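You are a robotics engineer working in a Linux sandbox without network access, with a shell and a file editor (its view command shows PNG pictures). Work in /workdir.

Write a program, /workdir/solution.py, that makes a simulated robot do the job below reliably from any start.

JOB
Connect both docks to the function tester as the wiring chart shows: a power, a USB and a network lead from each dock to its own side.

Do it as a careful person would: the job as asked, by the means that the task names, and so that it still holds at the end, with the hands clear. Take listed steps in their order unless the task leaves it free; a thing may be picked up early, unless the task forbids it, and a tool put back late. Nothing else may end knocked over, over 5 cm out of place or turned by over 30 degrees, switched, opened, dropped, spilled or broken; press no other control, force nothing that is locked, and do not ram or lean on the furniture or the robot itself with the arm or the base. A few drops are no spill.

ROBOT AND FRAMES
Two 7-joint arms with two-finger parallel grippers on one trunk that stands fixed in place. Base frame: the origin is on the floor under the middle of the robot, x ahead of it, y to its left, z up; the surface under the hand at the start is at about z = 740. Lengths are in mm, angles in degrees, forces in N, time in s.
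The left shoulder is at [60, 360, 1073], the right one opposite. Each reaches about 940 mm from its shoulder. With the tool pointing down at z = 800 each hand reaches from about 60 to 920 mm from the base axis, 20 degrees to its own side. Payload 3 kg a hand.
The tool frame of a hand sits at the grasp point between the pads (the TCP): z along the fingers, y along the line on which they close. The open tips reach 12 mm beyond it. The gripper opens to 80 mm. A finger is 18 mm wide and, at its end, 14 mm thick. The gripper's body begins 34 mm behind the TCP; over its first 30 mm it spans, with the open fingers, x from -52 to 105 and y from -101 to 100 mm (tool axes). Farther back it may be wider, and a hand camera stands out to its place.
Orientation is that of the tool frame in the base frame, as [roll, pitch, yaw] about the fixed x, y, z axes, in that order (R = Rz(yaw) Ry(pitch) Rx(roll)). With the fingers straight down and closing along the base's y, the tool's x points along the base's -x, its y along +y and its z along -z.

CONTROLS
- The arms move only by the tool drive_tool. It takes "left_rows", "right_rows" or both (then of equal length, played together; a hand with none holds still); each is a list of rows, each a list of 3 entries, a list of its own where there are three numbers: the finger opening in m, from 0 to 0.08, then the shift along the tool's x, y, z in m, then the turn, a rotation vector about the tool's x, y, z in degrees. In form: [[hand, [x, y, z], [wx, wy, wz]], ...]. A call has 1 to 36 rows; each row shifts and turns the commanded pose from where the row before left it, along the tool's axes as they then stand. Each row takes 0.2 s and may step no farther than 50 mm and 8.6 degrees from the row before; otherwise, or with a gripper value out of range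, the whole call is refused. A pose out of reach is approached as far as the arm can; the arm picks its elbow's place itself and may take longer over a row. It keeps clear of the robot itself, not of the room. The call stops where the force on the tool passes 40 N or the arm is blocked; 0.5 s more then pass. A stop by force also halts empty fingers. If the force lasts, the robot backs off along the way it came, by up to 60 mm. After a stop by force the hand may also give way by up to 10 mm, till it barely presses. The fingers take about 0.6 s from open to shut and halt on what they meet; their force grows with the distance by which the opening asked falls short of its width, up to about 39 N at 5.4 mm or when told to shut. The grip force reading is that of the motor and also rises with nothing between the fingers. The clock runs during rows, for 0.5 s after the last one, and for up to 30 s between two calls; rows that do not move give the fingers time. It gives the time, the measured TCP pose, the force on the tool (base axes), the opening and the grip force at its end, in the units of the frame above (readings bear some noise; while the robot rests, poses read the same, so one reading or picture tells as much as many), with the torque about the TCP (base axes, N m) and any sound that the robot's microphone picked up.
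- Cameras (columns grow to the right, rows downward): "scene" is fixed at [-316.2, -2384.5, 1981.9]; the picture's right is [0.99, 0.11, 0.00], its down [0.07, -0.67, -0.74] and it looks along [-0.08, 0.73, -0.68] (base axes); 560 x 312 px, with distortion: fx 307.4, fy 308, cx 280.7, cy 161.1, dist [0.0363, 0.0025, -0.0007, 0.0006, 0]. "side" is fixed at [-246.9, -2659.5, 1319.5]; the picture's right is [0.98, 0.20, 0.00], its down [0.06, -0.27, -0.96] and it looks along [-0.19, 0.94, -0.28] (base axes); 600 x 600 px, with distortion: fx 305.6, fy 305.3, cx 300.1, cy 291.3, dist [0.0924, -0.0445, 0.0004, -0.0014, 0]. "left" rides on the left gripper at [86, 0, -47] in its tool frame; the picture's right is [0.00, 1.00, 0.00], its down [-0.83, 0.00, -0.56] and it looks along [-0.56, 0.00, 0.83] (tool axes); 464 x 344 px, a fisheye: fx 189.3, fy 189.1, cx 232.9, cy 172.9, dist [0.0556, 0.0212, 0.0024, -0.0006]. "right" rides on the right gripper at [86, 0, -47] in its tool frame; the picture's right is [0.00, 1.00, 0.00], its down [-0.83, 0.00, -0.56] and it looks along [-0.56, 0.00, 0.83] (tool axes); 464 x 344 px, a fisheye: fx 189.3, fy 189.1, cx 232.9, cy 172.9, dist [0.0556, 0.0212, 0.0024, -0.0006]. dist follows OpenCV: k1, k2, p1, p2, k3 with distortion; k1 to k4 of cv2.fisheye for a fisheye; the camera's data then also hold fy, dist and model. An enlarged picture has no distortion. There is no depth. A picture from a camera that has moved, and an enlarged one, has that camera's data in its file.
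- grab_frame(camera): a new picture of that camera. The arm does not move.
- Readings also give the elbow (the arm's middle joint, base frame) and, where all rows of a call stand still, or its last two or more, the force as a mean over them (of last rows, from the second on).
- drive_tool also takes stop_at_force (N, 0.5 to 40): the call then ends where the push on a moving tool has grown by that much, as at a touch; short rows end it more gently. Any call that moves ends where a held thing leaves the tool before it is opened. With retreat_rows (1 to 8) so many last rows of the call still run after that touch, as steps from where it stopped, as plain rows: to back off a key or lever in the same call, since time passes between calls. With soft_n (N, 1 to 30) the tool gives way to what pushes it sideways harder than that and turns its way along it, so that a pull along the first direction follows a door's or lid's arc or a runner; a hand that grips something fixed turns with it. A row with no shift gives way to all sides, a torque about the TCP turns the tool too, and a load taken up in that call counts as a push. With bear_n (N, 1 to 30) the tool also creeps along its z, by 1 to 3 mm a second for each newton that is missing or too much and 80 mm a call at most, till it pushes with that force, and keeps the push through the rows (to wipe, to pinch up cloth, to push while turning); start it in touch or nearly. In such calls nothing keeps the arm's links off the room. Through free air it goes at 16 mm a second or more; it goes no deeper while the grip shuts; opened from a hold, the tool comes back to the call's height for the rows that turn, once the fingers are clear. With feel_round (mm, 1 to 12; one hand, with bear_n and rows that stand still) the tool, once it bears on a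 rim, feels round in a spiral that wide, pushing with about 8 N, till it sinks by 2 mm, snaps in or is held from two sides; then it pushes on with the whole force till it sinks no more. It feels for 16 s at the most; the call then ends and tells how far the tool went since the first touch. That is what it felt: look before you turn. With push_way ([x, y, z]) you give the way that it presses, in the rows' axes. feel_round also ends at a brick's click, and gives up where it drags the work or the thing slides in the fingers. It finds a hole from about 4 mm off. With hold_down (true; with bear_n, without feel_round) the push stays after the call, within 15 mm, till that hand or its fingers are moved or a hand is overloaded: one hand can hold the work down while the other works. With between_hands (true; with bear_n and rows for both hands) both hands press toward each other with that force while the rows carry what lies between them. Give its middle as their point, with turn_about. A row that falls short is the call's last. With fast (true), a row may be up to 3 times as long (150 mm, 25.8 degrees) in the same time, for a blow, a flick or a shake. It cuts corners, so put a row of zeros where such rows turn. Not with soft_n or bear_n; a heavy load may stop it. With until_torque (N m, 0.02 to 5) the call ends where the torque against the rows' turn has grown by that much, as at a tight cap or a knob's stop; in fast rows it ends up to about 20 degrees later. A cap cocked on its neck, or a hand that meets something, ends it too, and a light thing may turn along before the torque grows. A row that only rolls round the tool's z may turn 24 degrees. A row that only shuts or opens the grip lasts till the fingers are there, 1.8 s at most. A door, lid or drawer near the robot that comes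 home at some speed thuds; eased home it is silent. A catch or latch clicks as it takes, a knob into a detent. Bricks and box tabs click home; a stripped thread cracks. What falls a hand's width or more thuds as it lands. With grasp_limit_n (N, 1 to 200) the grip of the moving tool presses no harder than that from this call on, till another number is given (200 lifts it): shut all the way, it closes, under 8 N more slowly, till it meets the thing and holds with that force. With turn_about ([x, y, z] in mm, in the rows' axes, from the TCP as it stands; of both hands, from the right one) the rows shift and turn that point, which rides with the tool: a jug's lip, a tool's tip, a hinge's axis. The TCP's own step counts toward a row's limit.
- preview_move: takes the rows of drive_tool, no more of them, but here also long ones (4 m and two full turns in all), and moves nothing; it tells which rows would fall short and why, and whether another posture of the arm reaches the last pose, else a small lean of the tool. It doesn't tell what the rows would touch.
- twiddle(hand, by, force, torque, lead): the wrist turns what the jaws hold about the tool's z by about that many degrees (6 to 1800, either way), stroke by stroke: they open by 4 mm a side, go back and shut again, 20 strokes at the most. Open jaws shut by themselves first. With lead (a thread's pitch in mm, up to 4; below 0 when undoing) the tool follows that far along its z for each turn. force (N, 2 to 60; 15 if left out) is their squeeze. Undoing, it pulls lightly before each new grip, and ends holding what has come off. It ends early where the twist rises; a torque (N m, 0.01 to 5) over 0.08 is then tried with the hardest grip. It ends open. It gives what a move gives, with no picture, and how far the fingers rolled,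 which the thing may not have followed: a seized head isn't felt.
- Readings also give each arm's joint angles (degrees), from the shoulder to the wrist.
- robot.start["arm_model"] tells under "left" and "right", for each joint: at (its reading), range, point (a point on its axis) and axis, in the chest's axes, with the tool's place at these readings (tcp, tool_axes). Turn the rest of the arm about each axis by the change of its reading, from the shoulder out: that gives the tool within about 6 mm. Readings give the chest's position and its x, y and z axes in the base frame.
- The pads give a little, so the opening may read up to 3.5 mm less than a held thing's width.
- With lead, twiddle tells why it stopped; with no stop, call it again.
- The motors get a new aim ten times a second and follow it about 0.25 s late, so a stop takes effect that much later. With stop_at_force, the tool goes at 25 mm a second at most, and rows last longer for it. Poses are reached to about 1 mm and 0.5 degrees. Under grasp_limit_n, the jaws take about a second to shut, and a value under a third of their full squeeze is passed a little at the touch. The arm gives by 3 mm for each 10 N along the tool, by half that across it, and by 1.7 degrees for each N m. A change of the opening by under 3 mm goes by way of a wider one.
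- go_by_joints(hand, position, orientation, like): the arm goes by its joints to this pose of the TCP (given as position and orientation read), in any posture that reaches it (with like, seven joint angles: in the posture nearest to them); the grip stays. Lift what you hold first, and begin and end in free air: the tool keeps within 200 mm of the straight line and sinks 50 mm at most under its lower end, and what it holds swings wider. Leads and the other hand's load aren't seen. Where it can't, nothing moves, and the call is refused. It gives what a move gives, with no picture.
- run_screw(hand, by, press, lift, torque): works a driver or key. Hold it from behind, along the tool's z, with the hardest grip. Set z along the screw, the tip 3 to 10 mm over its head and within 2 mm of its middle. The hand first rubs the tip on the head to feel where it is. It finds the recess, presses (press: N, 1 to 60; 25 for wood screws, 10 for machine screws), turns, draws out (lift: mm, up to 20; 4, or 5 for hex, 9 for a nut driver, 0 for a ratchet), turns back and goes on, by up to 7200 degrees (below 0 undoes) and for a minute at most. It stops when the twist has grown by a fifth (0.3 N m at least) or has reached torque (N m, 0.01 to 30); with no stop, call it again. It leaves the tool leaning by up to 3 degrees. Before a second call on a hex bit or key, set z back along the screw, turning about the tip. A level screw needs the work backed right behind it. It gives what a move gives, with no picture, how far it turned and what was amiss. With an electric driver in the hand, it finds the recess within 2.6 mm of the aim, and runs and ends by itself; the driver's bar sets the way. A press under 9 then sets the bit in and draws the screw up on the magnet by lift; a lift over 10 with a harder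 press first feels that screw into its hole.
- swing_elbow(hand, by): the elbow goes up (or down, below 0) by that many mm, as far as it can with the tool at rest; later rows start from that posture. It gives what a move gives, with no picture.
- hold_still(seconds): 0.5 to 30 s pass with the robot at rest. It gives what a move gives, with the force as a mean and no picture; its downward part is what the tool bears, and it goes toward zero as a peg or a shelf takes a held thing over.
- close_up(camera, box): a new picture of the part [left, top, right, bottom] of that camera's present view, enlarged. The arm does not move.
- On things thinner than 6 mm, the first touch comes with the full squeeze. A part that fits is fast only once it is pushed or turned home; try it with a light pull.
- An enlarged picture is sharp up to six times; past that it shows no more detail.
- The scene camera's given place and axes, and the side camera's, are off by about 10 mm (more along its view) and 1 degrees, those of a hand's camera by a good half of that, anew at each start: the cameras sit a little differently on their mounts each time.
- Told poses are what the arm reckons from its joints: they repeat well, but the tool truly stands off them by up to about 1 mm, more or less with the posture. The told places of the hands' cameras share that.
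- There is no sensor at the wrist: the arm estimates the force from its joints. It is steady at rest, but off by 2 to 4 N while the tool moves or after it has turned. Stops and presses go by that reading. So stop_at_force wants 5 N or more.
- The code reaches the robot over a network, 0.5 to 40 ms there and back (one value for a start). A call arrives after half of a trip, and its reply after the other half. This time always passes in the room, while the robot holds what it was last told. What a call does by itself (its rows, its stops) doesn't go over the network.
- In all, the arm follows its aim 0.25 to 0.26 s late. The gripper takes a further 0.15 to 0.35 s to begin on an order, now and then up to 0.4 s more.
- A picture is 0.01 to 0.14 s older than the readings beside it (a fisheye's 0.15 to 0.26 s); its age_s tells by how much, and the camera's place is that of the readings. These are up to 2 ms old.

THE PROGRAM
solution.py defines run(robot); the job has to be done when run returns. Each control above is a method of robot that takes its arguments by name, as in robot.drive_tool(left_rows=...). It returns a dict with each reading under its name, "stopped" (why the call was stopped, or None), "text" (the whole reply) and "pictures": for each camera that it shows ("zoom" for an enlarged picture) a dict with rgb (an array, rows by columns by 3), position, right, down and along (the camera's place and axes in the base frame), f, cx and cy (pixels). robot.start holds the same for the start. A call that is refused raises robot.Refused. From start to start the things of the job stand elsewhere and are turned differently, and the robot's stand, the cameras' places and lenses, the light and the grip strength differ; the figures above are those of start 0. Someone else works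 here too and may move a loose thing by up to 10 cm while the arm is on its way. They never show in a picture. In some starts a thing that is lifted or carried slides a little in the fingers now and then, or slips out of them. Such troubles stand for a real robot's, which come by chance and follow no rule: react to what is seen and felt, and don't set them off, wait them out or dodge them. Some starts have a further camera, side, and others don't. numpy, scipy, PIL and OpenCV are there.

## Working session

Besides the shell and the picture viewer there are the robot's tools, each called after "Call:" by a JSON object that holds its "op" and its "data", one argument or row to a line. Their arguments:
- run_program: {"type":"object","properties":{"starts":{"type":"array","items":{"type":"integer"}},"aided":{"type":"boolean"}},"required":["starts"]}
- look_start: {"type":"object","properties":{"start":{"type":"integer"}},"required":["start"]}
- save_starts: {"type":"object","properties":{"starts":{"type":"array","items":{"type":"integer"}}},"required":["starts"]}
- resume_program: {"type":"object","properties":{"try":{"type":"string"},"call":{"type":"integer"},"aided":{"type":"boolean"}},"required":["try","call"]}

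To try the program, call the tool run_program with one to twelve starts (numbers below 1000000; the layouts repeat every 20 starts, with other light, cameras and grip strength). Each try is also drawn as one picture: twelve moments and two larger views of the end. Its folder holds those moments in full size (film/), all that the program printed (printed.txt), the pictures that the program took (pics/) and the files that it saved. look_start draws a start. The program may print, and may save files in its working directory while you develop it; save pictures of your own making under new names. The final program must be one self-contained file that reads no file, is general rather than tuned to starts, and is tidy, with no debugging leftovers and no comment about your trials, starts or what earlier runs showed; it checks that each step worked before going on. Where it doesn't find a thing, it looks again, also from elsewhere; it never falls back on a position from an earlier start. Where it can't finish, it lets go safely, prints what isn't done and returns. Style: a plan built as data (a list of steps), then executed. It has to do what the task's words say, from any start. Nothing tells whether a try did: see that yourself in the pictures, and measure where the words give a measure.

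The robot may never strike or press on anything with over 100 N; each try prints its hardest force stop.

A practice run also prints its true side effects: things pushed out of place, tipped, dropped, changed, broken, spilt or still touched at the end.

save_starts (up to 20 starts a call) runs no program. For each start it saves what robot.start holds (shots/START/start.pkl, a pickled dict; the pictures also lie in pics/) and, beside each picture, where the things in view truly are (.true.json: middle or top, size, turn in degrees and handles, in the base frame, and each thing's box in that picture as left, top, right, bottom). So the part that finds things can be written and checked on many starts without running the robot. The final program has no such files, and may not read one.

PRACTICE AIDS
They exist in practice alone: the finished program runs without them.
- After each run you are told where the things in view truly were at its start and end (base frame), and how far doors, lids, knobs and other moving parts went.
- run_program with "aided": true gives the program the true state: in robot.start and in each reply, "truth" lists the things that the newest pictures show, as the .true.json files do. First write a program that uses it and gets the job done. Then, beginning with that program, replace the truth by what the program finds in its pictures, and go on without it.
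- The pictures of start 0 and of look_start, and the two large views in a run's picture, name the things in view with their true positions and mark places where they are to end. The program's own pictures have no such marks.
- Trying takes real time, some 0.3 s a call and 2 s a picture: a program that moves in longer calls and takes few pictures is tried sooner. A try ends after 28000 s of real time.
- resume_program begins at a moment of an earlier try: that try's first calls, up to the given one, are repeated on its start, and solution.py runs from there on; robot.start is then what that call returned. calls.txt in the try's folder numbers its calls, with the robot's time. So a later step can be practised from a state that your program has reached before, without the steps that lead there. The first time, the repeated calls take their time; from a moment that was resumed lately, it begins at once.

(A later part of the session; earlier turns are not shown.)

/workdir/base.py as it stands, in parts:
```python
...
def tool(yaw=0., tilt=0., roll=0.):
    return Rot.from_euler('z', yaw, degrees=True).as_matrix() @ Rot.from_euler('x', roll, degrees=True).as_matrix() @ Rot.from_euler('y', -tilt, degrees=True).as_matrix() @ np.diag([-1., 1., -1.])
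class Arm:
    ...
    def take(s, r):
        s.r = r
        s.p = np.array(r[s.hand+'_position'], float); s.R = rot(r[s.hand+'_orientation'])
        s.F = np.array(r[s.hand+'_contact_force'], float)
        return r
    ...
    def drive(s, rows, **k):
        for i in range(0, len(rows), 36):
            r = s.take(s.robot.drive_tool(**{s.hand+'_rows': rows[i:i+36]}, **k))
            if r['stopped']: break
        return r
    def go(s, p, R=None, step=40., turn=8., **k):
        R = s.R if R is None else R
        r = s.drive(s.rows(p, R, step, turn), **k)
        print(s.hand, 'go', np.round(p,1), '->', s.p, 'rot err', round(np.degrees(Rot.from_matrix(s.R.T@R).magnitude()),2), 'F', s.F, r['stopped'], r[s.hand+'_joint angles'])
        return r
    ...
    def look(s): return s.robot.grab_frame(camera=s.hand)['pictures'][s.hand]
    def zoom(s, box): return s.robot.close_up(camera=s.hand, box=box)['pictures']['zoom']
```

View /workdir/v/a.png

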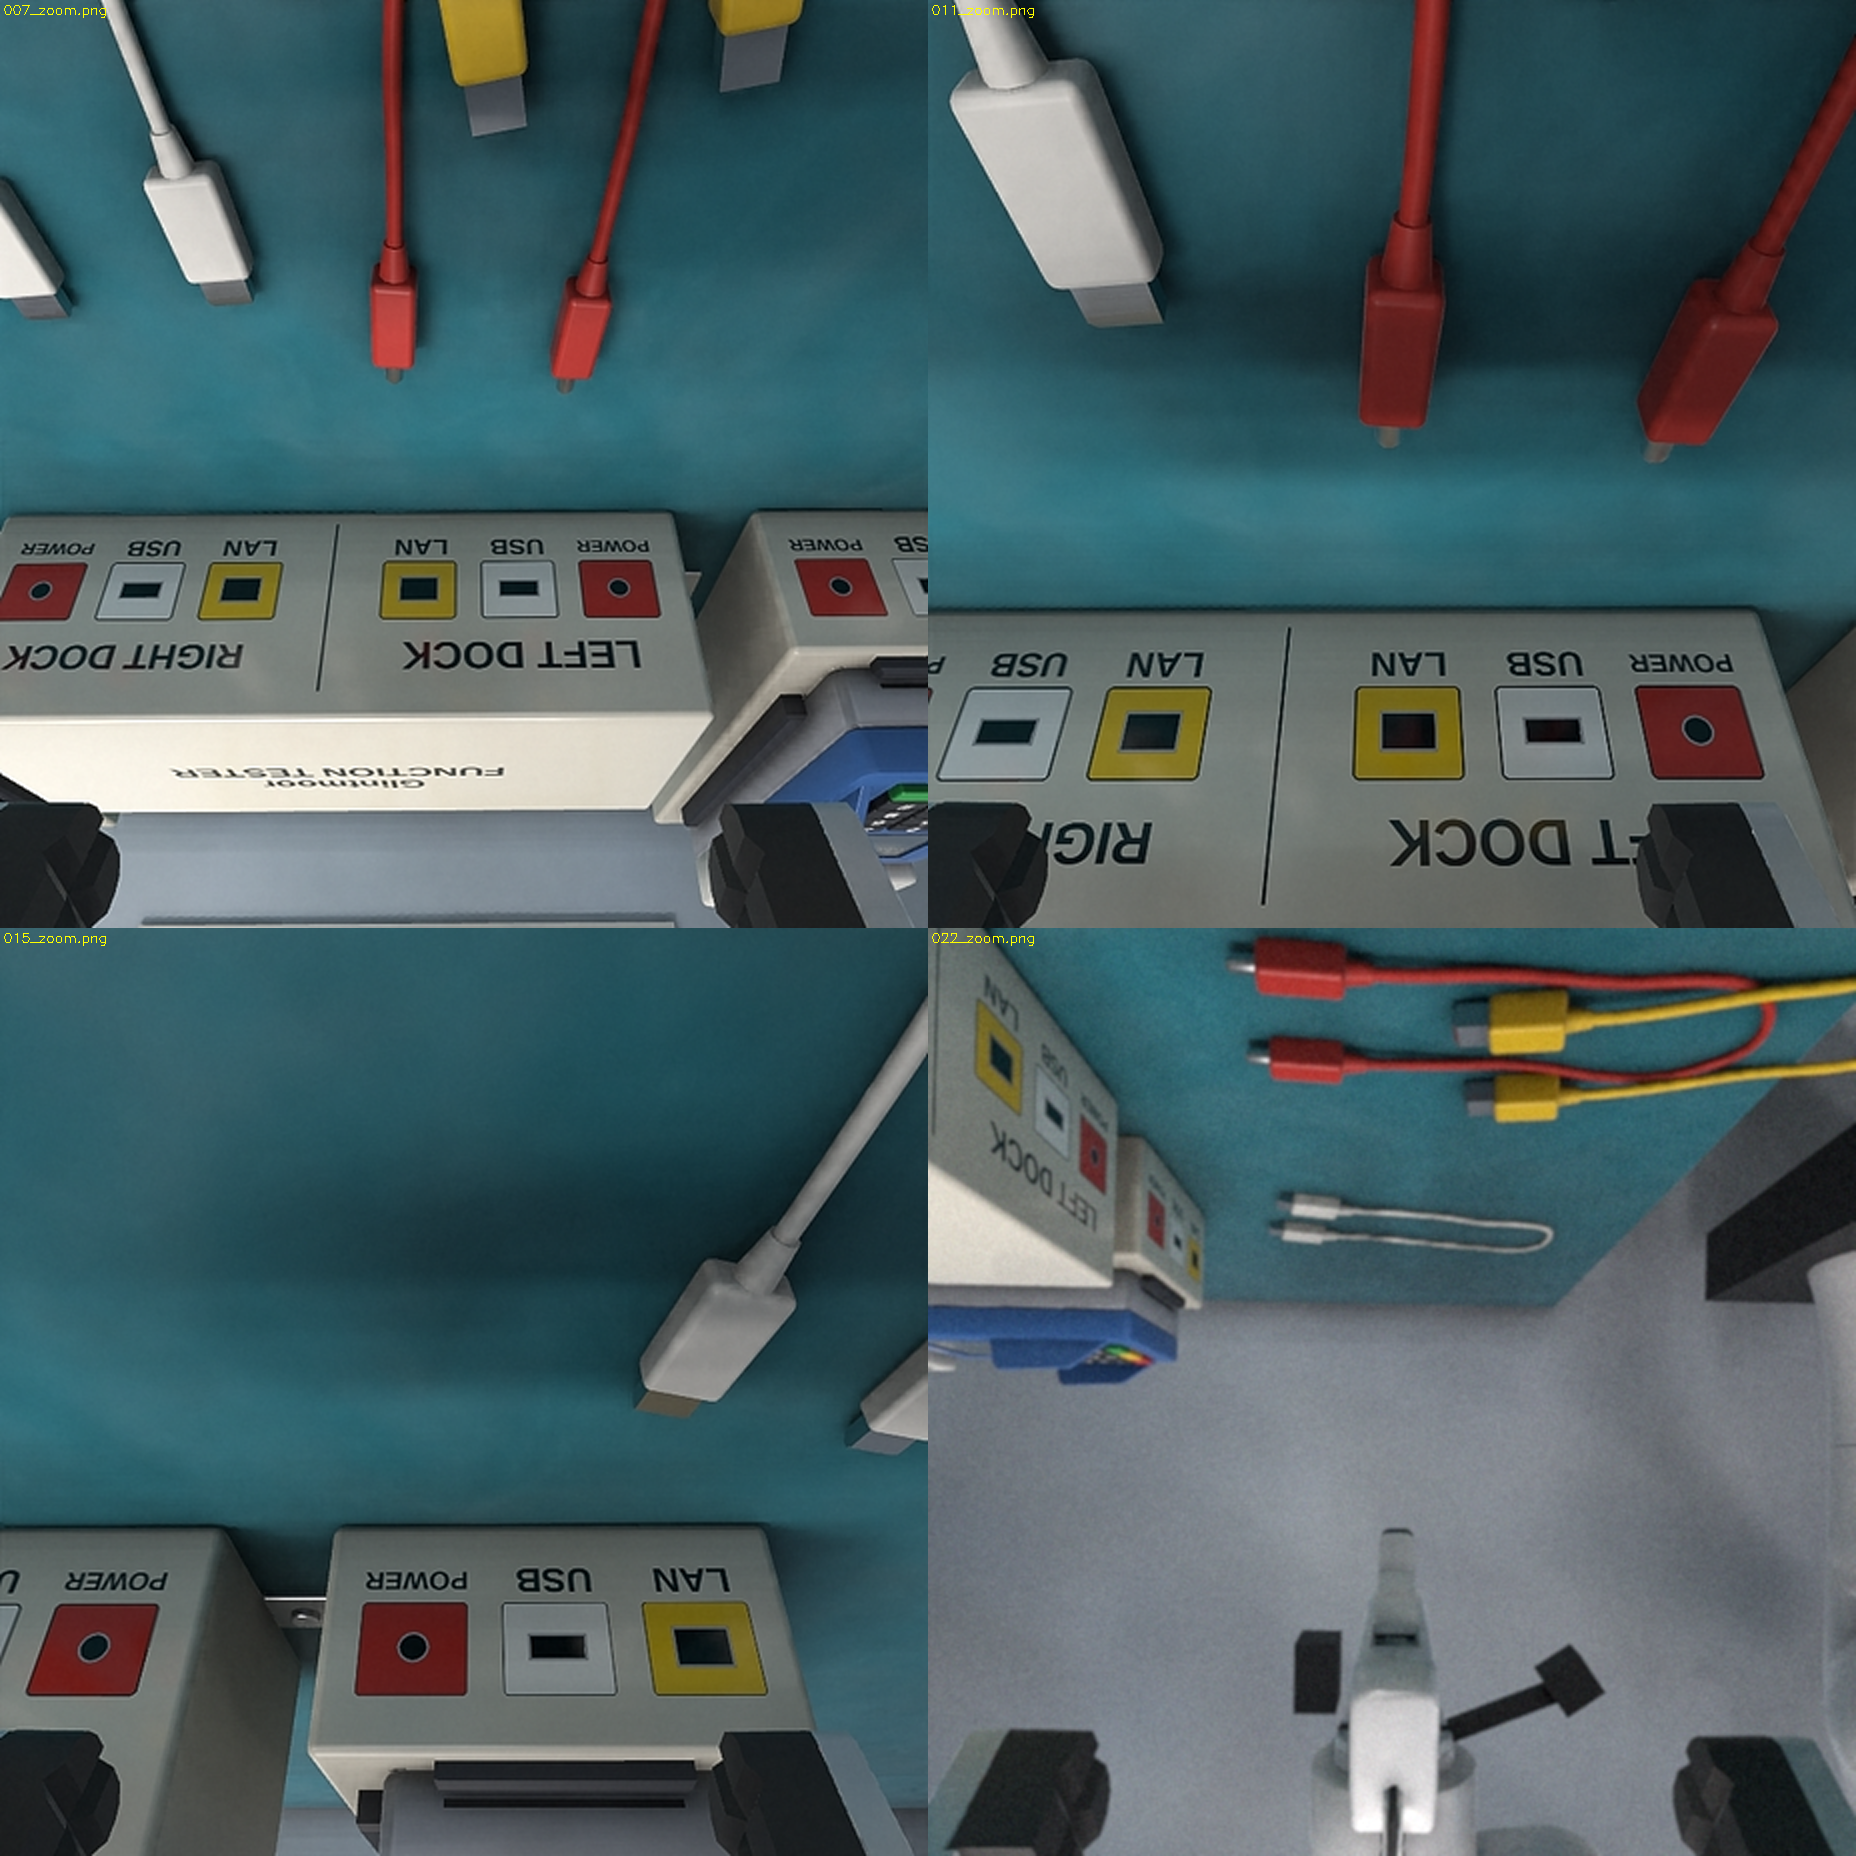

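```bash
cd /workdir; cat > dev.py <<'E'
import json, cv2, numpy as np
np.set_printoptions(precision=2, suppress=True, linewidth=200)
def load(f):
    d=json.load(open(f[:-4]+'.json'))
    d={k:(np.array(v) if isinstance(v,list) else v) for k,v in d.items()}
    d['rgb']=cv2.imread(f)[:,:,::-1].copy(); return d
def ray(d,u,v):
    r=d['right']*(u-d['cx'])/d['f']+d['down']*(v-d['cy'])/d['f']+d['along']; return r/np.linalg.norm(r)
def tri(obs):
    A=np.zeros((3,3));b=np.zeros(3)
    for d,u,v in obs:
        r=ray(d,u,v);M=np.eye(3)-np.outer(r,r);A+=M;b+=M@d['position']
    return np.linalg.solve(A,b)
def hit(d,u,v,ax,val):
    r=ray(d,u,v); return d['position']+r*(val-d['position'][ax])/r[ax]
E
python3 - <<'E'
from dev import *
P='runs/003_start0/pics/'
a=load(P+'007_zoom.png');b=load(P+'011_zoom.png');c=load(P+'015_zoom.png');e=load(P+'022_zoom.png')
h=lambda x,y,ox=0,oy=0:((x-ox+.5)/2-.5,(y-oy+.5)/2-.5)
p=tri([(a,*h(619,587)),(b,*h(1697,730,928)),(c,*h(94,1647,0,928))]);print('tester L power',p)
print('dock L power',tri([(a,*h(840,586)),(c,*h(413,1647,0,928))]))
X=p[0]
for n,(x,y) in dict(P=(619,587),U=(518,588),L=(419,588),L2=(240,589),U2=(140,590),P2=(40,591),DP=(840,586),top=(400,714),bot=(400,514),topcorner=(712,714),docktop=(795,650)).items(): print(n,hit(a,*h(x,y),0,X))
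for n,(x,y) in dict(P=(413,1647),U=(557,1646),L=(704,1646),c1=(364,1603),c2=(466,1603),c3=(466,1694),c4=(355,1694),top=(500,1746),bot=(500,1528),e1=(310,1746),e2=(335,1528),h1=(531,1635),h2=(584,1657),l1=(676,1628),l2=(733,1663),p1=(400,1647),p2=(427,1647)).items(): print(n,hit(c,*h(x,y,0,928),0,X))
# gripper
for n,(x,y) in dict(tip=(1397,1530),box1=(1297,1632),box2=(1295,1712),box3=(1340,1632),hand1=(1352,1692),hand2=(1440,1692),cam1=(1570,1645),cam2=(1604,1692),cam3=(1572,1716),cam4=(1536,1668)).items(): print(n,hit(e,*h(x,y,928,928),1,199)-np.array([448.7,199,949.7]))
E
```

```text
tester L power [579.32 106.81 775.88]
dock L power [578.5  187.02 775.73]
P [579.32 106.86 775.45]
U [579.32  70.11 775.86]
L [579.32  34.16 775.84]
L2 [579.32 -30.67 776.24]
U2 [579.32 -66.73 776.65]
P2 [ 579.32 -102.7   777.06]
DP [579.32 187.51 775.05]
top [579.32  29.83 823.7 ]
bot [579.32  25.46 742.03]
topcorner [579.32 131.14 823.8 ]
docktop [579.32 164.24 800.83]
P [579.32 187.   775.57]
U [579.32 223.11 775.38]
L [579.32 259.91 775.46]
c1 [579.32 173.7  763.61]
c2 [579.32 200.27 763.67]
c3 [579.32 200.32 787.4 ]
c4 [579.32 173.53 787.35]
top [579.32 208.21 799.47]
bot [579.32 209.68 741.12]
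e1 [579.32 164.2  799.41]
e2 [579.32 163.71 740.99]
h1 [579.32 216.73 772.47]
h2 [579.32 229.61 778.24]
l1 [579.32 253.7  770.67]
l2 [579.32 266.23 779.85]
p1 [579.32 183.74 775.56]
p2 [579.32 190.51 775.58]
tip [ 1.26  0.   -5.93]
box1 [54.1   0.   48.59]
box2 [54.93  0.   91.13]
box3 [31.25  0.   48.46]
hand1 [24.69  0.   80.34]
hand2 [-22.09   0.    80.09]
cam1 [-91.08   0.    54.73]
cam2 [-109.32    0.     79.64]
cam3 [-92.38   0.    92.5 ]
cam4 [-73.07   0.    67.06]
```

```bash
cd /workdir; python3 - <<'E'
import json,glob,pickle
for i in range(20):
    t=json.load(open(f'shots/{i}/pics/000_scene.true.json'))['things']
    s=pickle.load(open(f'shots/{i}/start.pkl','rb'))
    print(i,len(t),list(s['pictures']),s['left_position'],s['right_position'], s['chest position'])
    print('   ',' '.join(f"{x['name'][0]}({x['centre'][0]:.0f},{x['centre'][1]:.0f},{x['centre'][2]:.0f}|{x['yaw']+90:.0f},{x['tilt']-90})" for x in t if 'plug' in x['name']), [x['name'] for x in t if 'plug' not in x['name'] and 'lead' not in x['name']])
    print('   ',[ (c,p['f'],p['rgb'].shape) for c,p in s['pictures'].items() if c in('left','right')])
E
```

```text
0 16 ['scene', 'right', 'left', 'side'] [499.7, 204.5, 1030.9] [490.7, -234.7, 1096.4] [-0.1, -0.1, 1073.0]
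    p(489,91,746|-5,0) p(485,40,746|-5,0) u(517,305,744|-15,0) u(503,255,744|-15,0) n(401,114,747|10,-1) n(410,63,747|10,-2) p(452,-128,746|2,0) p(454,-180,746|2,0) u(457,-6,744|5,0) u(462,-58,744|5,0) []
    [('right', 189.3, (344, 464, 3)), ('left', 189.3, (344, 464, 3))]
1 16 ['scene', 'right', 'left', 'side'] [627.1, 274.1, 1085.6] [564.2, -147.0, 1075.7] [0.1, -0.1, 1072.9]
    p(467,96,746|-14,0) p(454,46,746|-14,0) u(462,305,744|12,0) u(477,255,744|18,0) n(471,191,747|-31,-1) n(442,145,747|-32,-1) p(459,-133,746|-33,0) p(430,-177,746|-33,0) u(456,-30,744|-20,0) u(438,-79,744|-20,0) []
    [('right', 189.3, (344, 464, 3)), ('left', 189.3, (344, 464, 3))]
2 16 ['scene', 'right', 'left', 'side'] [532.4, 194.7, 1055.3] [594.0, -207.5, 1062.9] [-0.0, 0.1, 1072.9]
    p(571,104,746|-17,0) p(555,54,746|-17,0) u(541,226,744|6,0) u(547,174,744|6,0) n(631,188,747|29,0) n(656,142,747|29,0) p(594,-132,746|-20,0) p(576,-181,746|-20,0) u(623,-15,744|-26,0) u(600,-62,744|-26,0) []
    [('right', 189.3, (344, 464, 3)), ('left', 189.3, (344, 464, 3))]
3 16 ['scene', 'right', 'left', 'side'] [611.8, 232.8, 1109.9] [577.8, -302.1, 1040.0] [-0.1, 0.1, 1073.1]
    p(587,100,746|33,0) p(615,57,746|33,0) u(640,231,744|1,0) u(642,179,744|1,0) n(505,119,747|5,0) n(509,67,747|5,0) p(494,-38,746|0,0) p(494,-90,746|0,0) u(622,-99,744|-24,0) u(601,-147,744|-24,0) []
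    [('right', 189.3, (344, 464, 3)), ('left', 189.3, (344, 464, 3))]
4 16 ['scene', 'right', 'left', 'side'] [540.7, 338.1, 1024.0] [608.8, -101.4, 1116.9] [-0.1, 0.2, 1072.9]
    p(491,214,746|17,0) p(506,164,746|15,0) u(393,363,744|1,0) u(394,311,744|1,0) n(398,221,747|8,0) n(406,170,747|8,-1) p(468,-99,746|8,0) p(476,-150,746|8,0) u(475,52,744|-27,0) u(449,7,744|-31,0) []
    [('right', 189.3, (344, 464, 3)), ('left', 189.3, (344, 464, 3))]
5 16 ['scene', 'right', 'left', 'side'] [592.8, 352.8, 1097.5] [492.6, -208.1, 1069.0] [-0.1, -0.0, 1073.1]
    p(611,120,746|-1,0) p(610,68,746|-1,0) u(475,277,744|32,0) u(501,236,747|38,-3) n(606,206,747|-2,0) n(607,154,747|-9,0) p(610,-135,746|-4,0) p(606,-187,746|-4,0) u(641,29,744|-11,0) u(631,-22,744|-11,0) []
    [('right', 189.3, (344, 464, 3)), ('left', 189.3, (344, 464, 3))]
6 16 ['scene', 'right', 'left', 'side'] [514.1, 223.3, 1081.5] [511.9, -145.0, 1016.6] [-0.0, 0.1, 1072.9]
    p(484,86,746|2,0) p(484,34,746|0,0) u(475,332,744|2,0) u(477,280,744|2,0) n(464,173,747|-35,0) n(435,131,747|-35,0) p(409,-132,746|32,-1) p(438,-175,746|32,0) u(406,58,744|0,0) u(406,5,744|1,0) []
    [('right', 189.3, (344, 464, 3)), ('left', 189.3, (344, 464, 3))]
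7 16 ['scene', 'right', 'left', 'side'] [546.6, 303.7, 1093.0] [557.5, -133.2, 1099.4] [-0.1, 0.2, 1073.0]
    p(450,93,746|-9,0) p(442,42,746|-9,0) u(447,300,744|-2,0) u(445,248,744|-2,0) n(434,202,747|22,0) n(447,150,747|23,0) p(455,-142,746|20,0) p(472,-192,746|24,0) u(432,-9,744|-14,0) u(419,-59,744|-14,0) []
    [('right', 189.3, (344, 464, 3)), ('left', 189.3, (344, 464, 3))]
8 16 ['scene', 'right', 'left', 'side'] [563.4, 378.2, 1037.1] [677.1, -118.1, 1107.7] [-0.1, 0.0, 1073.1]
    p(630,172,746|12,0) p(641,121,746|13,0) u(521,387,744|3,0) u(524,335,744|3,0) n(591,271,747|15,0) n(604,221,747|15,0) p(606,-8,746|-10,0) p(597,-59,746|-10,0) u(575,84,745|-14,-3) u(564,32,744|-10,0) []
    [('right', 189.3, (344, 464, 3)), ('left', 189.3, (344, 464, 3))]
9 16 ['scene', 'right', 'left', 'side'] [622.4, 235.8, 1109.9] [672.0, -167.3, 1021.0] [0.1, 0.1, 1072.9]
    p(494,76,746|12,0) p(506,24,746|14,-1) u(550,307,744|-32,0) u(522,263,744|-32,0) n(579,185,747|16,0) n(593,135,747|16,0) p(583,-163,746|-20,0) p(565,-212,746|-20,0) u(545,-24,744|-27,0) u(521,-71,744|-26,0) []
    [('right', 189.3, (344, 464, 3)), ('left', 189.3, (344, 464, 3))]
10 16 ['scene', 'right', 'left', 'side'] [602.7, 264.1, 1068.9] [539.1, -195.4, 1095.8] [-0.2, -0.0, 1073.2]
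    p(543,89,746|14,0) p(555,38,746|14,0) u(522,316,744|20,0) u(540,267,744|20,0) n(477,181,747|23,0) n(498,133,747|23,0) p(547,-108,746|5,0) p(551,-159,746|5,0) u(531,-6,744|1,0) u(533,-58,744|1,0) []
    [('right', 189.3, (344, 464, 3)), ('left', 189.3, (344, 464, 3))]
11 16 ['scene', 'right', 'left', 'side'] [460.8, 273.1, 1030.4] [652.0, -191.8, 1112.3] [0.0, -0.1, 1073.0]
    p(610,145,746|20,0) p(627,96,746|20,0) u(634,359,744|-20,0) u(616,310,744|-20,0) n(567,252,747|-2,0) n(565,200,747|-2,0) p(535,-64,746|3,0) p(537,-115,746|3,0) u(598,7,744|-1,0) u(597,-45,744|-1,0) []
    [('right', 189.3, (344, 464, 3)), ('left', 189.3, (344, 464, 3))]
12 16 ['scene', 'right', 'left', 'side'] [486.7, 269.8, 1050.6] [593.3, -253.7, 1091.5] [0.1, -0.1, 1073.0]
    p(608,104,746|-21,0) p(589,55,746|-21,0) u(631,304,744|-27,0) u(608,257,744|-27,0) n(531,189,747|4,0) n(534,137,747|4,0) p(573,-127,746|13,0) p(581,-178,746|12,-2) u(633,7,744|-11,0) u(623,-44,744|-11,0) []
    [('right', 189.3, (344, 464, 3)), ('left', 189.3, (344, 464, 3))]
13 16 ['scene', 'right', 'left', 'side'] [503.4, 200.3, 1109.9] [606.8, -245.1, 1115.3] [0.0, -0.2, 1073.1]
    p(575,103,746|7,0) p(581,52,746|6,0) u(473,219,744|-2,0) u(471,167,744|-2,0) n(543,191,747|31,0) n(570,146,747|31,0) p(476,-91,746|7,0) p(483,-143,746|7,0) u(546,10,744|-8,0) u(537,-41,744|-11,0) []
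    [('right', 189.3, (344, 464, 3)), ('left', 189.3, (344, 464, 3))]
14 16 ['scene', 'right', 'left', 'side'] [569.9, 266.5, 1088.1] [600.0, -233.7, 1064.9] [-0.2, -0.1, 1073.1]
    p(469,97,746|9,0) p(470,46,746|11,0) u(358,297,744|24,0) u(379,250,744|24,0) n(389,176,747|1,0) n(390,124,747|1,0) p(472,-121,746|1,0) p(473,-173,746|1,0) u(449,-10,745|-15,0) u(434,-60,744|-16,0) []
    [('right', 189.3, (344, 464, 3)), ('left', 189.3, (344, 464, 3))]
15 16 ['scene', 'right', 'left', 'side'] [406.5, 343.3, 1057.7] [566.1, -108.4, 1110.7] [-0.2, 0.1, 1072.8]
    p(448,123,746|-11,0) p(439,72,746|-11,0) u(368,320,744|10,0) u(378,269,745|9,-3) n(481,249,747|-23,0) n(461,201,747|-23,0) p(473,-55,746|-10,0) p(464,-106,746|-10,0) u(454,36,744|0,0) u(454,-16,744|0,0) []
    [('right', 189.3, (344, 464, 3)), ('left', 189.3, (344, 464, 3))]
16 16 ['scene', 'right', 'left', 'side'] [556.0, 237.5, 1089.3] [552.5, -111.1, 1070.5] [0.0, -0.2, 1073.0]
    p(613,111,746|14,0) p(628,61,746|11,0) u(704,380,744|7,0) u(711,328,744|7,0) n(599,212,747|16,0) n(614,163,747|16,0) p(640,-116,746|-12,0) p(630,-167,746|-12,0) u(604,-7,744|-25,0) u(582,-54,744|-25,0) []
    [('right', 189.3, (344, 464, 3)), ('left', 189.3, (344, 464, 3))]
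17 16 ['scene', 'right', 'left', 'side'] [482.7, 254.5, 1064.6] [618.7, -204.3, 1072.3] [-0.0, 0.1, 1073.0]
    p(558,82,746|8,0) p(565,30,746|8,0) u(487,287,744|27,0) u(511,241,744|24,0) n(532,178,747|-6,0) n(524,127,747|-9,0) p(618,-142,746|-8,-1) p(602,-194,746|-4,0) u(602,-47,744|29,0) u(626,-93,744|28,0) []
    [('right', 189.3, (344, 464, 3)), ('left', 189.3, (344, 464, 3))]
18 16 ['scene', 'right', 'left', 'side'] [554.1, 344.2, 1095.2] [615.2, -188.4, 1059.6] [-0.1, 0.0, 1072.8]
    p(468,78,746|-10,0) p(459,27,746|-10,0) u(405,308,744|-16,0) u(390,258,744|-16,0) n(391,182,747|2,0) n(393,130,747|2,0) p(406,-111,746|-25,0) p(384,-158,746|-25,0) u(495,-29,744|-28,0) u(471,-75,744|-28,0) []
    [('right', 189.3, (344, 464, 3)), ('left', 189.3, (344, 464, 3))]
19 16 ['scene', 'right', 'left', 'side'] [465.5, 373.5, 1090.0] [408.5, -39.7, 1088.1] [0.1, 0.0, 1073.0]
    p(573,195,746|-1,0) p(572,143,746|-1,0) u(506,422,744|-2,0) u(504,370,744|-2,0) n(524,314,747|-17,0) n(509,265,747|-17,0) p(588,-24,746|-33,0) p(560,-67,746|-33,0) u(528,54,744|-5,0) u(524,2,744|-5,0) []
    [('right', 189.3, (344, 464, 3)), ('left', 189.3, (344, 464, 3))]
```

```bash
cd /workdir; cat > e2.py <<'E'
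def run(robot):
    L=Arm(robot,'left'); R=Arm(robot,'right')
    t=time.time()
    def show(n):
        print(n, L.p, L.r['left_orientation'], L.F, L.r['clock'], round(time.time()-t,1))
    L.go([500,100,830],tool(0,25)); show('go')
    for i in range(3):
        L.take(robot.hold_still(seconds=0.5)); show('hold')
    for i in range(3):
        L.drive([[0.08,[0,0,0],[0,0,0]]]); show('zero row')
    for i in range(4):
        L.go([500,100,830],tool(0,25)); show('corr')
    for i in range(6):
        L.drive([[0.08,[0,0.0003,0],[0,0,0]]]); show('y+0.3')
    for i in range(6):
        L.drive([[0.08,[0,-0.0003,0],[0,0,0]]]); show('y-0.3')
    for i in range(6):
        L.drive([[0.08,(L.R.T@np.array([0,0,0.0003])).tolist(),[0,0,0]]]); show('z+0.3')
    for i in range(6):
        L.drive([[0.08,(L.R.T@np.array([0,0,-0.0003])).tolist(),[0,0,0]]]); show('z-0.3')
    for i in range(6):
        L.drive([[0.08,(L.R.T@np.array([0.002,0,0])).tolist(),[0,0,0]]]); show('x+2')
    for i in range(3):
        L.drive([[0.08,(L.R.T@np.array([-0.004,0,0])).tolist(),[0,0,0]]]); show('x-4')
    print(L.r['text'])
    L.look(); show('look')
    L.zoom([132,60,332,260]); show('zoom')
    for box in ([0,0,464,344],[100,100,400,200],[200,150,240,190],[0,0,100,100],[364,120,464,220]):
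        z=L.zoom(box); print(box,{k:(v if k!='rgb' else v.shape) for k,v in z.items()}); show('zoom')
E
cat base.py e2.py > solution.py
```

```text
(no output)
```

Call:
{"op": "run_program", "data": {
  "starts": [0]
}}

```text
start 0: the program ran to its end; ended at 34 s after 51 calls; force stops 0; side effects: none; picture: runs/004_start0/film.png
truly, at the start (base frame, mm): power lead middle [387.0, 74.0, 743.0]; power plug middle [489.0, 91.0, 746.0], turned -95.0 degrees; power plug middle [485.0, 40.0, 746.0], turned -95.0 degrees; usb lead middle [414.0, 306.0, 742.0]; usb plug middle [517.0, 305.0, 744.0], turned -105.0 degrees; usb plug middle [503.0, 255.0, 744.0], turned -105.0 degrees; network lead middle [306.0, 71.0, 742.0]; network plug middle [401.0, 114.0, 747.0], turned -80.0 degrees; network plug middle [410.0, 63.0, 747.0], turned -80.0 degrees; power lead middle [353.0, -157.0, 743.0]; power plug middle [452.0, -128.0, 746.0], turned -88.0 degrees; power plug middle [454.0, -180.0, 746.0], turned -88.0 degrees; usb lead middle [360.0, -41.0, 742.0]; usb plug middle [457.0, -6.0, 744.0], turned -85.0 degrees; usb plug middle [462.0, -58.0, 744.0], turned -85.0 degrees; network lead middle [414.0, -232.0, 743.0]
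truly, at the end (base frame, mm): power lead middle [387.0, 74.0, 743.0]; power plug middle [489.0, 91.0, 746.0], turned -95.0 degrees; power plug middle [485.0, 40.0, 746.0], turned -95.0 degrees; usb lead middle [414.0, 306.0, 742.0]; usb plug middle [517.0, 305.0, 744.0], turned -105.0 degrees; usb plug middle [503.0, 255.0, 744.0], turned -105.0 degrees; network lead middle [306.0, 71.0, 742.0]; network plug middle [401.0, 114.0, 747.0], turned -80.0 degrees; network plug middle [410.0, 63.0, 747.0], turned -80.0 degrees; power lead middle [353.0, -157.0, 743.0]; power plug middle [452.0, -128.0, 746.0], turned -88.0 degrees; power plug middle [454.0, -180.0, 746.0], turned -88.0 degrees; usb lead middle [360.0, -41.0, 742.0]; usb plug middle [457.0, -6.0, 744.0], turned -85.0 degrees; usb plug middle [462.0, -58.0, 744.0], turned -85.0 degrees; network lead middle [414.0, -232.0, 743.0]
 -1.3]
left_torque: [-0.08, 0.08, 0.2]
left_width: 80.0
left_finger_force: 0.1
left_joint angles: [45.9, 20.2, -21.0, 137.6, -75.9, 4.5, 102.9]
left_elbow: [207.1, 250.1, 1343.1]
right_position: [490.6, -234.5, 1096.4]
right_orientation: [-180.0, -0.1, 179.9]
right_contact_force: [0.6, -0.5, 1.2]
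right_torque: [0.1, 0.05, -0.14]
right_width: 80.0
right_finger_force: 0.0
right_joint angles: [7.4, -18.3, 8.2, 134.3, 2.9, 64.0, 14.1]
right_elbow: [37.0, -350.9, 1398.9]
left joints allow a turn about the tool's z of: [310.0, -140.0]
chest position: [-0.1, -0.1, 1073.0]
chest axes: [[1.0, 0.0, 0.0], [0.0, 1.0, 0.0], [0.0, 0.0, 1.0]]
look [500.2 100.  830. ] [180.0, 25.1, -179.7] [ 0.8  1.4 -1.3] 33.6 18.2
zoom [500.2 100.  830. ] [180.0, 25.1, -179.7] [ 0.8  1.4 -1.3] 33.6 18.8
[0, 0, 464, 344] {'position': array([402.1,  99.4, 835.9]), 'right': array([-0.0078,  1.    ,  0.001 ]), 'down': array([0.5116, 0.0031, 0.8592]), 'along': array([ 0.8592,  0.0073, -0.5117]), 'f': 108.2, 'cx': 231.8, 'cy': 231.8, 'age_s': 0.203, 'rgb': (464, 464, 3)}
zoom [500.2 100.  830. ] [180.0, 25.1, -179.7] [ 0.8  1.4 -1.3] 33.6 19.2
[100, 100, 400, 200] {'position': array([402.1,  99.4, 835.9]), 'right': array([-0.0077,  1.    ,  0.0011]), 'down': array([0.5117, 0.003 , 0.8592]), 'along': array([ 0.8592,  0.0073, -0.5117]), 'f': 229.4, 'cx': 194.7, 'cy': 269.7, 'age_s': 0.2, 'rgb': (464, 464, 3)}
zoom [500.2 100.  830. ] [180.0, 25.1, -179.7] [ 0.8  1.4 -1.3] 33.6 19.8
[200, 150, 240, 190] {'position': array([402.1,  99.4, 835.9]), 'right': array([-0.0077,  1.    ,  0.0011]), 'down': array([0.5117, 0.003 , 0.8592]), 'along': array([ 0.8592,  0.0072, -0.5117]), 'f': 1731.0, 'cx': 351.6, 'cy': 258.8, 'age_s': 0.197, 'rgb': (464, 464, 3)}
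zoom [500.2 100.  830. ] [180.0, 25.1, -179.7] [ 0.8  1.4 -1.3] 33.6 20.2
[0, 0, 100, 100] {'position': array([402.1,  99.4, 835.9]), 'right': array([-0.0077,  1.    ,  0.0011]), 'down': array([0.5117, 0.003 , 0.8592]), 'along': array([ 0.8592,  0.0072, -0.5117]), 'f': 276.5, 'cx': 592.8, 'cy': 592.8, 'age_s': 0.217, 'rgb': (464, 464, 3)}
zoom [500.2 100.  830. ] [180.0, 25.1, -179.7] [ 0.8  1.4 -1.3] 33.6 20.7
[364, 120, 464, 220] {'position': array([402.1,  99.4, 835.9]), 'right': array([-0.0077,  1.    ,  0.0011]), 'down': array([0.5117, 0.003 , 0.8592]), 'along': array([ 0.8592,  0.0072, -0.5117]), 'f': 108.2, 'cx': 231.8, 'cy': 231.8, 'age_s': 0.203, 'rgb': (464, 464, 3)}
zoom [500.2 100.  830. ] [180.0, 25.1, -179.7] [ 0.8  1.4 -1.3] 33.6 21.3
```

```bash
cd /workdir; cat runs/004*/printed.txt
```

```text
left go [500 100 830] -> [500.9 100.1 830.2] rot err 0.54 F [-0.8  2.5 -1.6] None [46.1, 20.2, -21.1, 137.5, -76.0, 4.6, 103.1]
go [500.9 100.1 830.2] [180.0, 25.2, -179.5] [-0.8  2.5 -1.6] 1.8 0.9
hold [499.7 100.2 830. ] [179.9, 25.0, -179.7] [ 0.5  0.9 -1. ] 2.8 1.3
hold [499.7 100.2 830. ] [179.9, 25.0, -179.7] [ 0.4  1.  -1. ] 3.8 1.7
hold [499.7 100.2 830. ] [179.9, 25.0, -179.7] [ 0.3  1.1 -0.9] 4.8 2.1
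zero row [499.7 100.2 830. ] [179.9, 25.0, -179.7] [ 0.3  0.8 -0.9] 5.6 2.4
zero row [499.7 100.2 830. ] [179.9, 25.0, -179.7] [ 0.3  0.7 -0.7] 6.3 3.0
zero row [499.7 100.2 830. ] [179.9, 25.0, -179.7] [ 0.5  0.6 -0.9] 7.0 3.3
left go [500 100 830] -> [500.8 100.  830.3] rot err 0.18 F [-0.2 -0.3 -0.4] None [45.8, 20.3, -21.0, 137.5, -76.1, 4.2, 102.4]
corr [500.8 100.  830.3] [179.9, 25.0, 179.8] [-0.2 -0.3 -0.4] 7.7 3.6
left go [500 100 830] -> [499.8 100.1 830.2] rot err 0.18 F [-0.4  0.6 -0.9] None [45.9, 20.2, -21.1, 137.6, -76.3, 4.2, 102.7]
corr [499.8 100.1 830.2] [179.9, 25.0, 179.8] [-0.4  0.6 -0.9] 8.4 4.0
left go [500 100 830] -> [499.6  99.6 829.3] rot err 0.51 F [-0.6  0.2 -1.2] None [46.2, 20.5, -21.6, 137.4, -77.7, 3.5, 104.3]
corr [499.6  99.6 829.3] [-179.5, 25.1, -180.0] [-0.6  0.2 -1.2] 9.2 4.3
left go [500 100 830] -> [500.6  99.6 830.3] rot err 0.35 F [-1.3  0.6 -1.4] None [45.8, 20.2, -20.8, 137.6, -75.6, 4.5, 102.5]
corr [500.6  99.6 830.3] [179.9, 25.0, -179.7] [-1.3  0.6 -1.4] 9.9 4.8
y+0.3 [500.7 100.7 830.4] [-180.0, 25.0, -179.7] [-0.2  1.2 -1.3] 10.6 5.1
y+0.3 [500.7 100.7 830.4] [-180.0, 25.0, -179.7] [-0.1  1.5 -1. ] 11.3 5.7
y+0.3 [500.7 100.7 830.4] [-180.0, 25.0, -179.7] [-0.1  1.4 -1. ] 12.0 6.0
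y+0.3 [500.7 100.7 830.4] [-180.0, 25.0, -179.7] [ 0.   1.5 -1.1] 12.8 6.5
y+0.3 [500.5 101.8 830.6] [-180.0, 25.0, -179.7] [-0.8  0.4 -2.2] 13.5 6.9
y+0.3 [500.6 101.8 830.6] [-180.0, 25.0, -179.7] [-1.1  0.7 -2.1] 14.2 7.3
y-0.3 [500.6 101.8 830.5] [-180.0, 25.0, -179.7] [-1.1  0.6 -2. ] 14.9 7.6
y-0.3 [500.6 101.8 830.6] [-180.0, 25.0, -179.7] [-1.1  0.4 -1.8] 15.6 7.9
y-0.3 [500.5 100.8 830.5] [-180.0, 25.0, -179.7] [-2.2  0.7 -1.6] 16.4 8.5
y-0.3 [500.5 100.8 830.4] [-180.0, 25.0, -179.7] [-2.1  0.7 -1.7] 17.1 8.8
y-0.3 [500.5 100.8 830.5] [-180.0, 25.0, -179.7] [-2.   0.3 -1.7] 17.8 9.1
y-0.3 [500.9  99.9 830.5] [-180.0, 25.0, -179.7] [-0.4 -0.3 -2.1] 18.5 9.5
z+0.3 [500.9  99.9 830.4] [-180.0, 25.0, -179.7] [-0.1  0.1 -1.7] 19.2 9.8
z+0.3 [500.9  99.9 830.5] [-180.0, 25.0, -179.7] [-0.2 -0.1 -1.7] 19.9 10.1
z+0.3 [500.6  99.8 831.4] [-180.0, 25.0, -179.7] [-0.4  0.2 -1.4] 20.7 10.4
z+0.3 [500.7  99.7 831.3] [-180.0, 25.0, -179.7] [-0.4  0.  -1.2] 21.4 11.0
z+0.3 [500.7  99.8 831.3] [-180.0, 25.0, -179.7] [-0.5  0.1 -1.2] 22.1 11.3
z+0.3 [499.6  99.6 832.3] [-180.0, 25.0, -179.7] [-0.6  0.4 -2. ] 22.8 11.6
z-0.3 [499.7  99.6 832.2] [-180.0, 25.0, -179.7] [-0.8  0.7 -2.7] 23.6 11.9
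z-0.3 [500.6 100.  831.4] [-180.0, 25.0, -179.7] [-0.9  0.8 -2.2] 24.3 12.2
z-0.3 [500.6 100.  831.4] [-180.0, 25.0, -179.7] [-0.6  0.9 -2. ] 25.0 12.6
z-0.3 [500.6 100.  831.4] [-180.0, 25.0, -179.7] [-0.7  0.7 -2.2] 25.7 12.9
z-0.3 [500.7  99.8 830.5] [-180.0, 25.1, -179.7] [-0.5  0.5 -2. ] 26.4 13.5
z-0.3 [500.6  99.8 830.5] [180.0, 25.0, -179.7] [-0.1  0.6 -1.9] 27.1 13.8
x+2 [502.4  99.8 830.4] [180.0, 25.0, -179.7] [-0.4  0.2 -2.6] 27.9 14.2
x+2 [504.3 100.2 830.5] [180.0, 25.0, -179.7] [-1.   1.  -2.2] 28.6 14.5
x+2 [506.1 100.5 830.5] [180.0, 25.0, -179.7] [-1.3  1.2 -1.4] 29.3 14.8
x+2 [508.2 100.6 830.3] [180.0, 25.0, -179.7] [-1.1  0.7 -1.7] 30.0 15.1
x+2 [510.2  99.9 830.2] [180.0, 25.0, -179.7] [-1.1 -0.1 -1.9] 30.7 15.5
x+2 [512.3 100.1 830.3] [180.0, 25.0, -179.7] [-0.8  0.4 -1.2] 31.4 16.1
x-4 [508.6  99.8 830.4] [180.0, 25.1, -179.7] [ 0.2  0.4 -1.6] 32.2 16.5
x-4 [504.7  99.8 830.1] [180.0, 25.1, -179.7] [ 0.5  1.9 -1.5] 32.9 16.9
x-4 [500.2 100.  830. ] [180.0, 25.1, -179.7] [ 0.8  1.4 -1.3] 33.6 17.2
clock: 33.6
left_position: [500.2, 100.0, 830.0]
left_orientation: [180.0, 25.1, -179.7]
left_contact_force: [0.8, 1.4, -1.3]
left_torque: [-0.08, 0.08, 0.2]
left_width: 80.0
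left_finger_force: 0.1
left_joint angles: [45.9, 20.2, -21.0, 137.6, -75.9, 4.5, 102.9]
left_elbow: [207.1, 250.1, 1343.1]
right_position: [490.6, -234.5, 1096.4]
right_orientation: [-180.0, -0.1, 179.9]
right_contact_force: [0.6, -0.5, 1.2]
right_torque: [0.1, 0.05, -0.14]
right_width: 80.0
right_finger_force: 0.0
right_joint angles: [7.4, -18.3, 8.2, 134.3, 2.9, 64.0, 14.1]
right_elbow: [37.0, -350.9, 1398.9]
left joints allow a turn about the tool's z of: [310.0, -140.0]
chest position: [-0.1, -0.1, 1073.0]
chest axes: [[1.0, 0.0, 0.0], [0.0, 1.0, 0.0], [0.0, 0.0, 1.0]]
look [500.2 100.  830. ] [180.0, 25.1, -179.7] [ 0.8  1.4 -1.3] 33.6 18.2
zoom [500.2 100.  830. ] [180.0, 25.1, -179.7] [ 0.8  1.4 -1.3] 33.6 18.8
[0, 0, 464, 344] {'position': array([402.1,  99.4, 835.9]), 'right': array([-0.0078,  1.    ,  0.001 ]), 'down': array([0.5116, 0.0031, 0.8592]), 'along': array([ 0.8592,  0.0073, -0.5117]), 'f': 108.2, 'cx': 231.8, 'cy': 231.8, 'age_s': 0.203, 'rgb': (464, 464, 3)}
zoom [500.2 100.  830. ] [180.0, 25.1, -179.7] [ 0.8  1.4 -1.3] 33.6 19.2
[100, 100, 400, 200] {'position': array([402.1,  99.4, 835.9]), 'right': array([-0.0077,  1.    ,  0.0011]), 'down': array([0.5117, 0.003 , 0.8592]), 'along': array([ 0.8592,  0.0073, -0.5117]), 'f': 229.4, 'cx': 194.7, 'cy': 269.7, 'age_s': 0.2, 'rgb': (464, 464, 3)}
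zoom [500.2 100.  830. ] [180.0, 25.1, -179.7] [ 0.8  1.4 -1.3] 33.6 19.8
[200, 150, 240, 190] {'position': array([402.1,  99.4, 835.9]), 'right': array([-0.0077,  1.    ,  0.0011]), 'down': array([0.5117, 0.003 , 0.8592]), 'along': array([ 0.8592,  0.0072, -0.5117]), 'f': 1731.0, 'cx': 351.6, 'cy': 258.8, 'age_s': 0.197, 'rgb': (464, 464, 3)}
zoom [500.2 100.  830. ] [180.0, 25.1, -179.7] [ 0.8  1.4 -1.3] 33.6 20.2
[0, 0, 100, 100] {'position': array([402.1,  99.4, 835.9]), 'right': array([-0.0077,  1.    ,  0.0011]), 'down': array([0.5117, 0.003 , 0.8592]), 'along': array([ 0.8592,  0.0072, -0.5117]), 'f': 276.5, 'cx': 592.8, 'cy': 592.8, 'age_s': 0.217, 'rgb': (464, 464, 3)}
zoom [500.2 100.  830. ] [180.0, 25.1, -179.7] [ 0.8  1.4 -1.3] 33.6 20.7
[364, 120, 464, 220] {'position': array([402.1,  99.4, 835.9]), 'right': array([-0.0077,  1.    ,  0.0011]), 'down': array([0.5117, 0.003 , 0.8592]), 'along': array([ 0.8592,  0.0072, -0.5117]), 'f': 108.2, 'cx': 231.8, 'cy': 231.8, 'age_s': 0.203, 'rgb': (464, 464, 3)}
zoom [500.2 100.  830. ] [180.0, 25.1, -179.7] [ 0.8  1.4 -1.3] 33.6 21.3
```

```bash
cd /workdir; cat > base.py <<'E'
import numpy as np, cv2, pickle, time
from scipy.spatial.transform import Rotation as Rot
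np.set_printoptions(precision=2, suppress=True, linewidth=200)
def rot(rpy): return Rot.from_euler('xyz', rpy, degrees=True).as_matrix()
def tool(yaw=0., tilt=0., roll=0.):
    return Rot.from_euler('z', yaw, degrees=True).as_matrix() @ Rot.from_euler('x', roll, degrees=True).as_matrix() @ Rot.from_euler('y', -tilt, degrees=True).as_matrix() @ np.diag([-1., 1., -1.])
def fish(pic, P):
    q=np.atleast_2d(P)-pic['position']; x=q@pic['right']; y=q@pic['down']; z=q@pic['along']
    r=np.hypot(x,y)+1e-9; t=np.arctan2(r,z); k=pic['dist']
    d=t*(1+k[0]*t**2+k[1]*t**4+k[2]*t**6+k[3]*t**8)/r
    return np.stack([pic['cx']+pic['f']*x*d, pic['cy']+pic['fy']*y*d],-1)
class Arm:
    def __init__(s, robot, hand):
        s.robot, s.hand = robot, hand
        s.open = robot.start[hand+'_width']/1000 if robot.start[hand+'_finger_force']<3 else 0.
        s.open=min(s.open,0.08)
        s.take(robot.start); s.cp=s.p.copy(); s.cR=s.R.copy()
        s.lens=None
    def take(s, r):
        s.r = r
        s.p = np.array(r[s.hand+'_position'], float); s.R = rot(r[s.hand+'_orientation'])
        s.F = np.array(r[s.hand+'_contact_force'], float)
        return r
    def rows(s, p, R, step=40., turn=8.):
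        p0 = s.cp; R0 = s.cR
        w = Rot.from_matrix(R0.T @ R).as_rotvec()
        d = np.array(p, float) - p0
        n = max(1, int(np.ceil(max(np.linalg.norm(d)/step, np.degrees(np.linalg.norm(w))/turn))))
        out = []
        for i in range(n):
            Ri = R0 @ Rot.from_rotvec(w*i/n).as_matrix()
            out.append([s.open, (Ri.T @ d/n/1000).tolist(), np.degrees(w/n).tolist()])
        s.cp=np.array(p,float); s.cR=R
        return out
    def drive(s, rows, **k):
        for i in range(0, len(rows), 36):
            r = s.take(s.robot.drive_tool(**{s.hand+'_rows': rows[i:i+36]}, **k))
            if r['stopped']:
                s.cp=s.p.copy(); s.cR=s.R.copy(); break
        return r
    def go(s, p, R=None, step=40., turn=8., still=0, **k):
        R = s.cR if R is None else R
        r = s.drive(s.rows(p, R, step, turn)+[[s.open,[0,0,0],[0,0,0]]]*still, **k)
        print(s.hand, 'go', np.round(p,1), '->', s.p, 'rot err', round(np.degrees(Rot.from_matrix(s.R.T@R).magnitude()),2), 'F', s.F, r['stopped'], 'w',r[s.hand+'_width'], r[s.hand+'_joint angles'], extra(r))
        return r
    def grip(s, w, **k):
        s.open = w/1000
        r = s.drive([[s.open,[0,0,0],[0,0,0]]], **k)
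        print(s.hand,'grip',w,'->',r[s.hand+'_width'],r[s.hand+'_finger_force'],s.F,s.p, extra(r))
        return r
    def look(s):
        s.take(s.robot.grab_frame(camera=s.hand)); pic=s.r['pictures'][s.hand]
        s.lens=(pic, s.p.copy(), s.R.copy())
        return pic
    def cam(s):
        if s.lens is None: s.look()
        pic,p,R=s.lens; M=s.R@R.T; c=dict(pic)
        c['position']=s.p+M@(pic['position']-p)
        for k in ('right','down','along'): c[k]=M@pic[k]
        return c
    def zoom(s, box): return s.take(s.robot.close_up(camera=s.hand, box=box))['pictures']['zoom']
    def zoom_at(s, P, half=40):
        u,v=fish(s.cam(),P)[0]
        return s.zoom([int(max(0,u-half)),int(max(0,v-half)),int(min(464,u+half)),int(min(344,v+half))])
def extra(r):
    return [l for l in r['text'].split('\n') if not l.startswith(('left_','right_','clock','chest','left joints','right joints'))]
def plugs(r): return [(t['name'][0],t['centre'],t['yaw']+90,t['tilt']-90) for t in r.get('truth',[]) if 'plug' in t['name']]
E
cat > e3.py <<'E'
def run(robot):
    L=Arm(robot,'left'); R=Arm(robot,'right')
    L.look(); R.look()
    c=np.array([489.,91,746]); yaw=-5
    ax=np.array([np.cos(np.radians(yaw)),np.sin(np.radians(yaw)),0])
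    R.go([480,-150,860],tool(90,20))
    L.grip(30)
    g=c-2*ax+[0,0,9]
    L.go(g+[0,0,60],tool(yaw,25))
    L.zoom_at(c,50)
    L.go(g+[0,0,8],tool(yaw,25))
    L.go(g+[0,0,-6],tool(yaw,25),step=2,stop_at_force=5)
    R.look(); R.zoom_at(c,40); R.zoom_at(c+[-30,0,30],80)
    L.look(); L.zoom_at(c,40)
    L.go(L.p+[0,0,1.5],tool(yaw,25))
    L.grip(0)
    R.zoom_at(c,40);L.zoom_at(c,40)
    print(plugs(R.r))
    L.go([520,106.8,785],tool(0,25),step=10)
    R.zoom_at(L.p,40);L.look();L.zoom_at(L.p,40); R.look()
    print(plugs(R.r))
E
cat base.py e3.py > solution.py
```

```text
(no output)
```

Call:
{"op": "run_program", "data": {
  "starts": [0],
  "aided": true
}}

```text
start 0: the program crashed; ended at 0 s after 1 calls; force stops 0; side effects: none; picture: runs/005_start0/film.png
truly, at the start (base frame, mm): power lead middle [387.0, 74.0, 743.0]; power plug middle [489.0, 91.0, 746.0], turned -95.0 degrees; power plug middle [485.0, 40.0, 746.0], turned -95.0 degrees; usb lead middle [414.0, 306.0, 742.0]; usb plug middle [517.0, 305.0, 744.0], turned -105.0 degrees; usb plug middle [503.0, 255.0, 744.0], turned -105.0 degrees; network lead middle [306.0, 71.0, 742.0]; network plug middle [401.0, 114.0, 747.0], turned -80.0 degrees; network plug middle [410.0, 63.0, 747.0], turned -80.0 degrees; power lead middle [353.0, -157.0, 743.0]; power plug middle [452.0, -128.0, 746.0], turned -88.0 degrees; power plug middle [454.0, -180.0, 746.0], turned -88.0 degrees; usb lead middle [360.0, -41.0, 742.0]; usb plug middle [457.0, -6.0, 744.0], turned -85.0 degrees; usb plug middle [462.0, -58.0, 744.0], turned -85.0 degrees; network lead middle [414.0, -232.0, 743.0]
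truly, at the end (base frame, mm): power lead middle [387.0, 74.0, 743.0]; power plug middle [489.0, 91.0, 746.0], turned -95.0 degrees; power plug middle [485.0, 40.0, 746.0], turned -95.0 degrees; usb lead middle [414.0, 306.0, 742.0]; usb plug middle [517.0, 305.0, 744.0], turned -105.0 degrees; usb plug middle [503.0, 255.0, 744.0], turned -105.0 degrees; network lead middle [306.0, 71.0, 742.0]; network plug middle [401.0, 114.0, 747.0], turned -80.0 degrees; network plug middle [410.0, 63.0, 747.0], turned -80.0 degrees; power lead middle [353.0, -157.0, 743.0]; power plug middle [452.0, -128.0, 746.0], turned -88.0 degrees; power plug middle [454.0, -180.0, 746.0], turned -88.0 degrees; usb lead middle [360.0, -41.0, 742.0]; usb plug middle [457.0, -6.0, 744.0], turned -85.0 degrees; usb plug middle [462.0, -58.0, 744.0], turned -85.0 degrees; network lead middle [414.0, -232.0, 743.0]
Traceback (most recent call last):
  File "solution.py", line 70, in run
    L.look(); R.look()
    ~~~~~~^^
  File "solution.py", line 52, in look
    s.take(s.robot.grab_frame(camera=s.hand)); pic=s.r['pictures'][s.hand]
    ~~~~~~^^^^^^^^^^^^^^^^^^^^^^^^^^^^^^^^^^^
  File "solution.py", line 21, in take
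    s.p = np.array(r[s.hand+'_position'], float); s.R = rot(r[s.hand+'_orientation'])
                   ~^^^^^^^^^^^^^^^^^^^^
KeyError: 'left_position'
```

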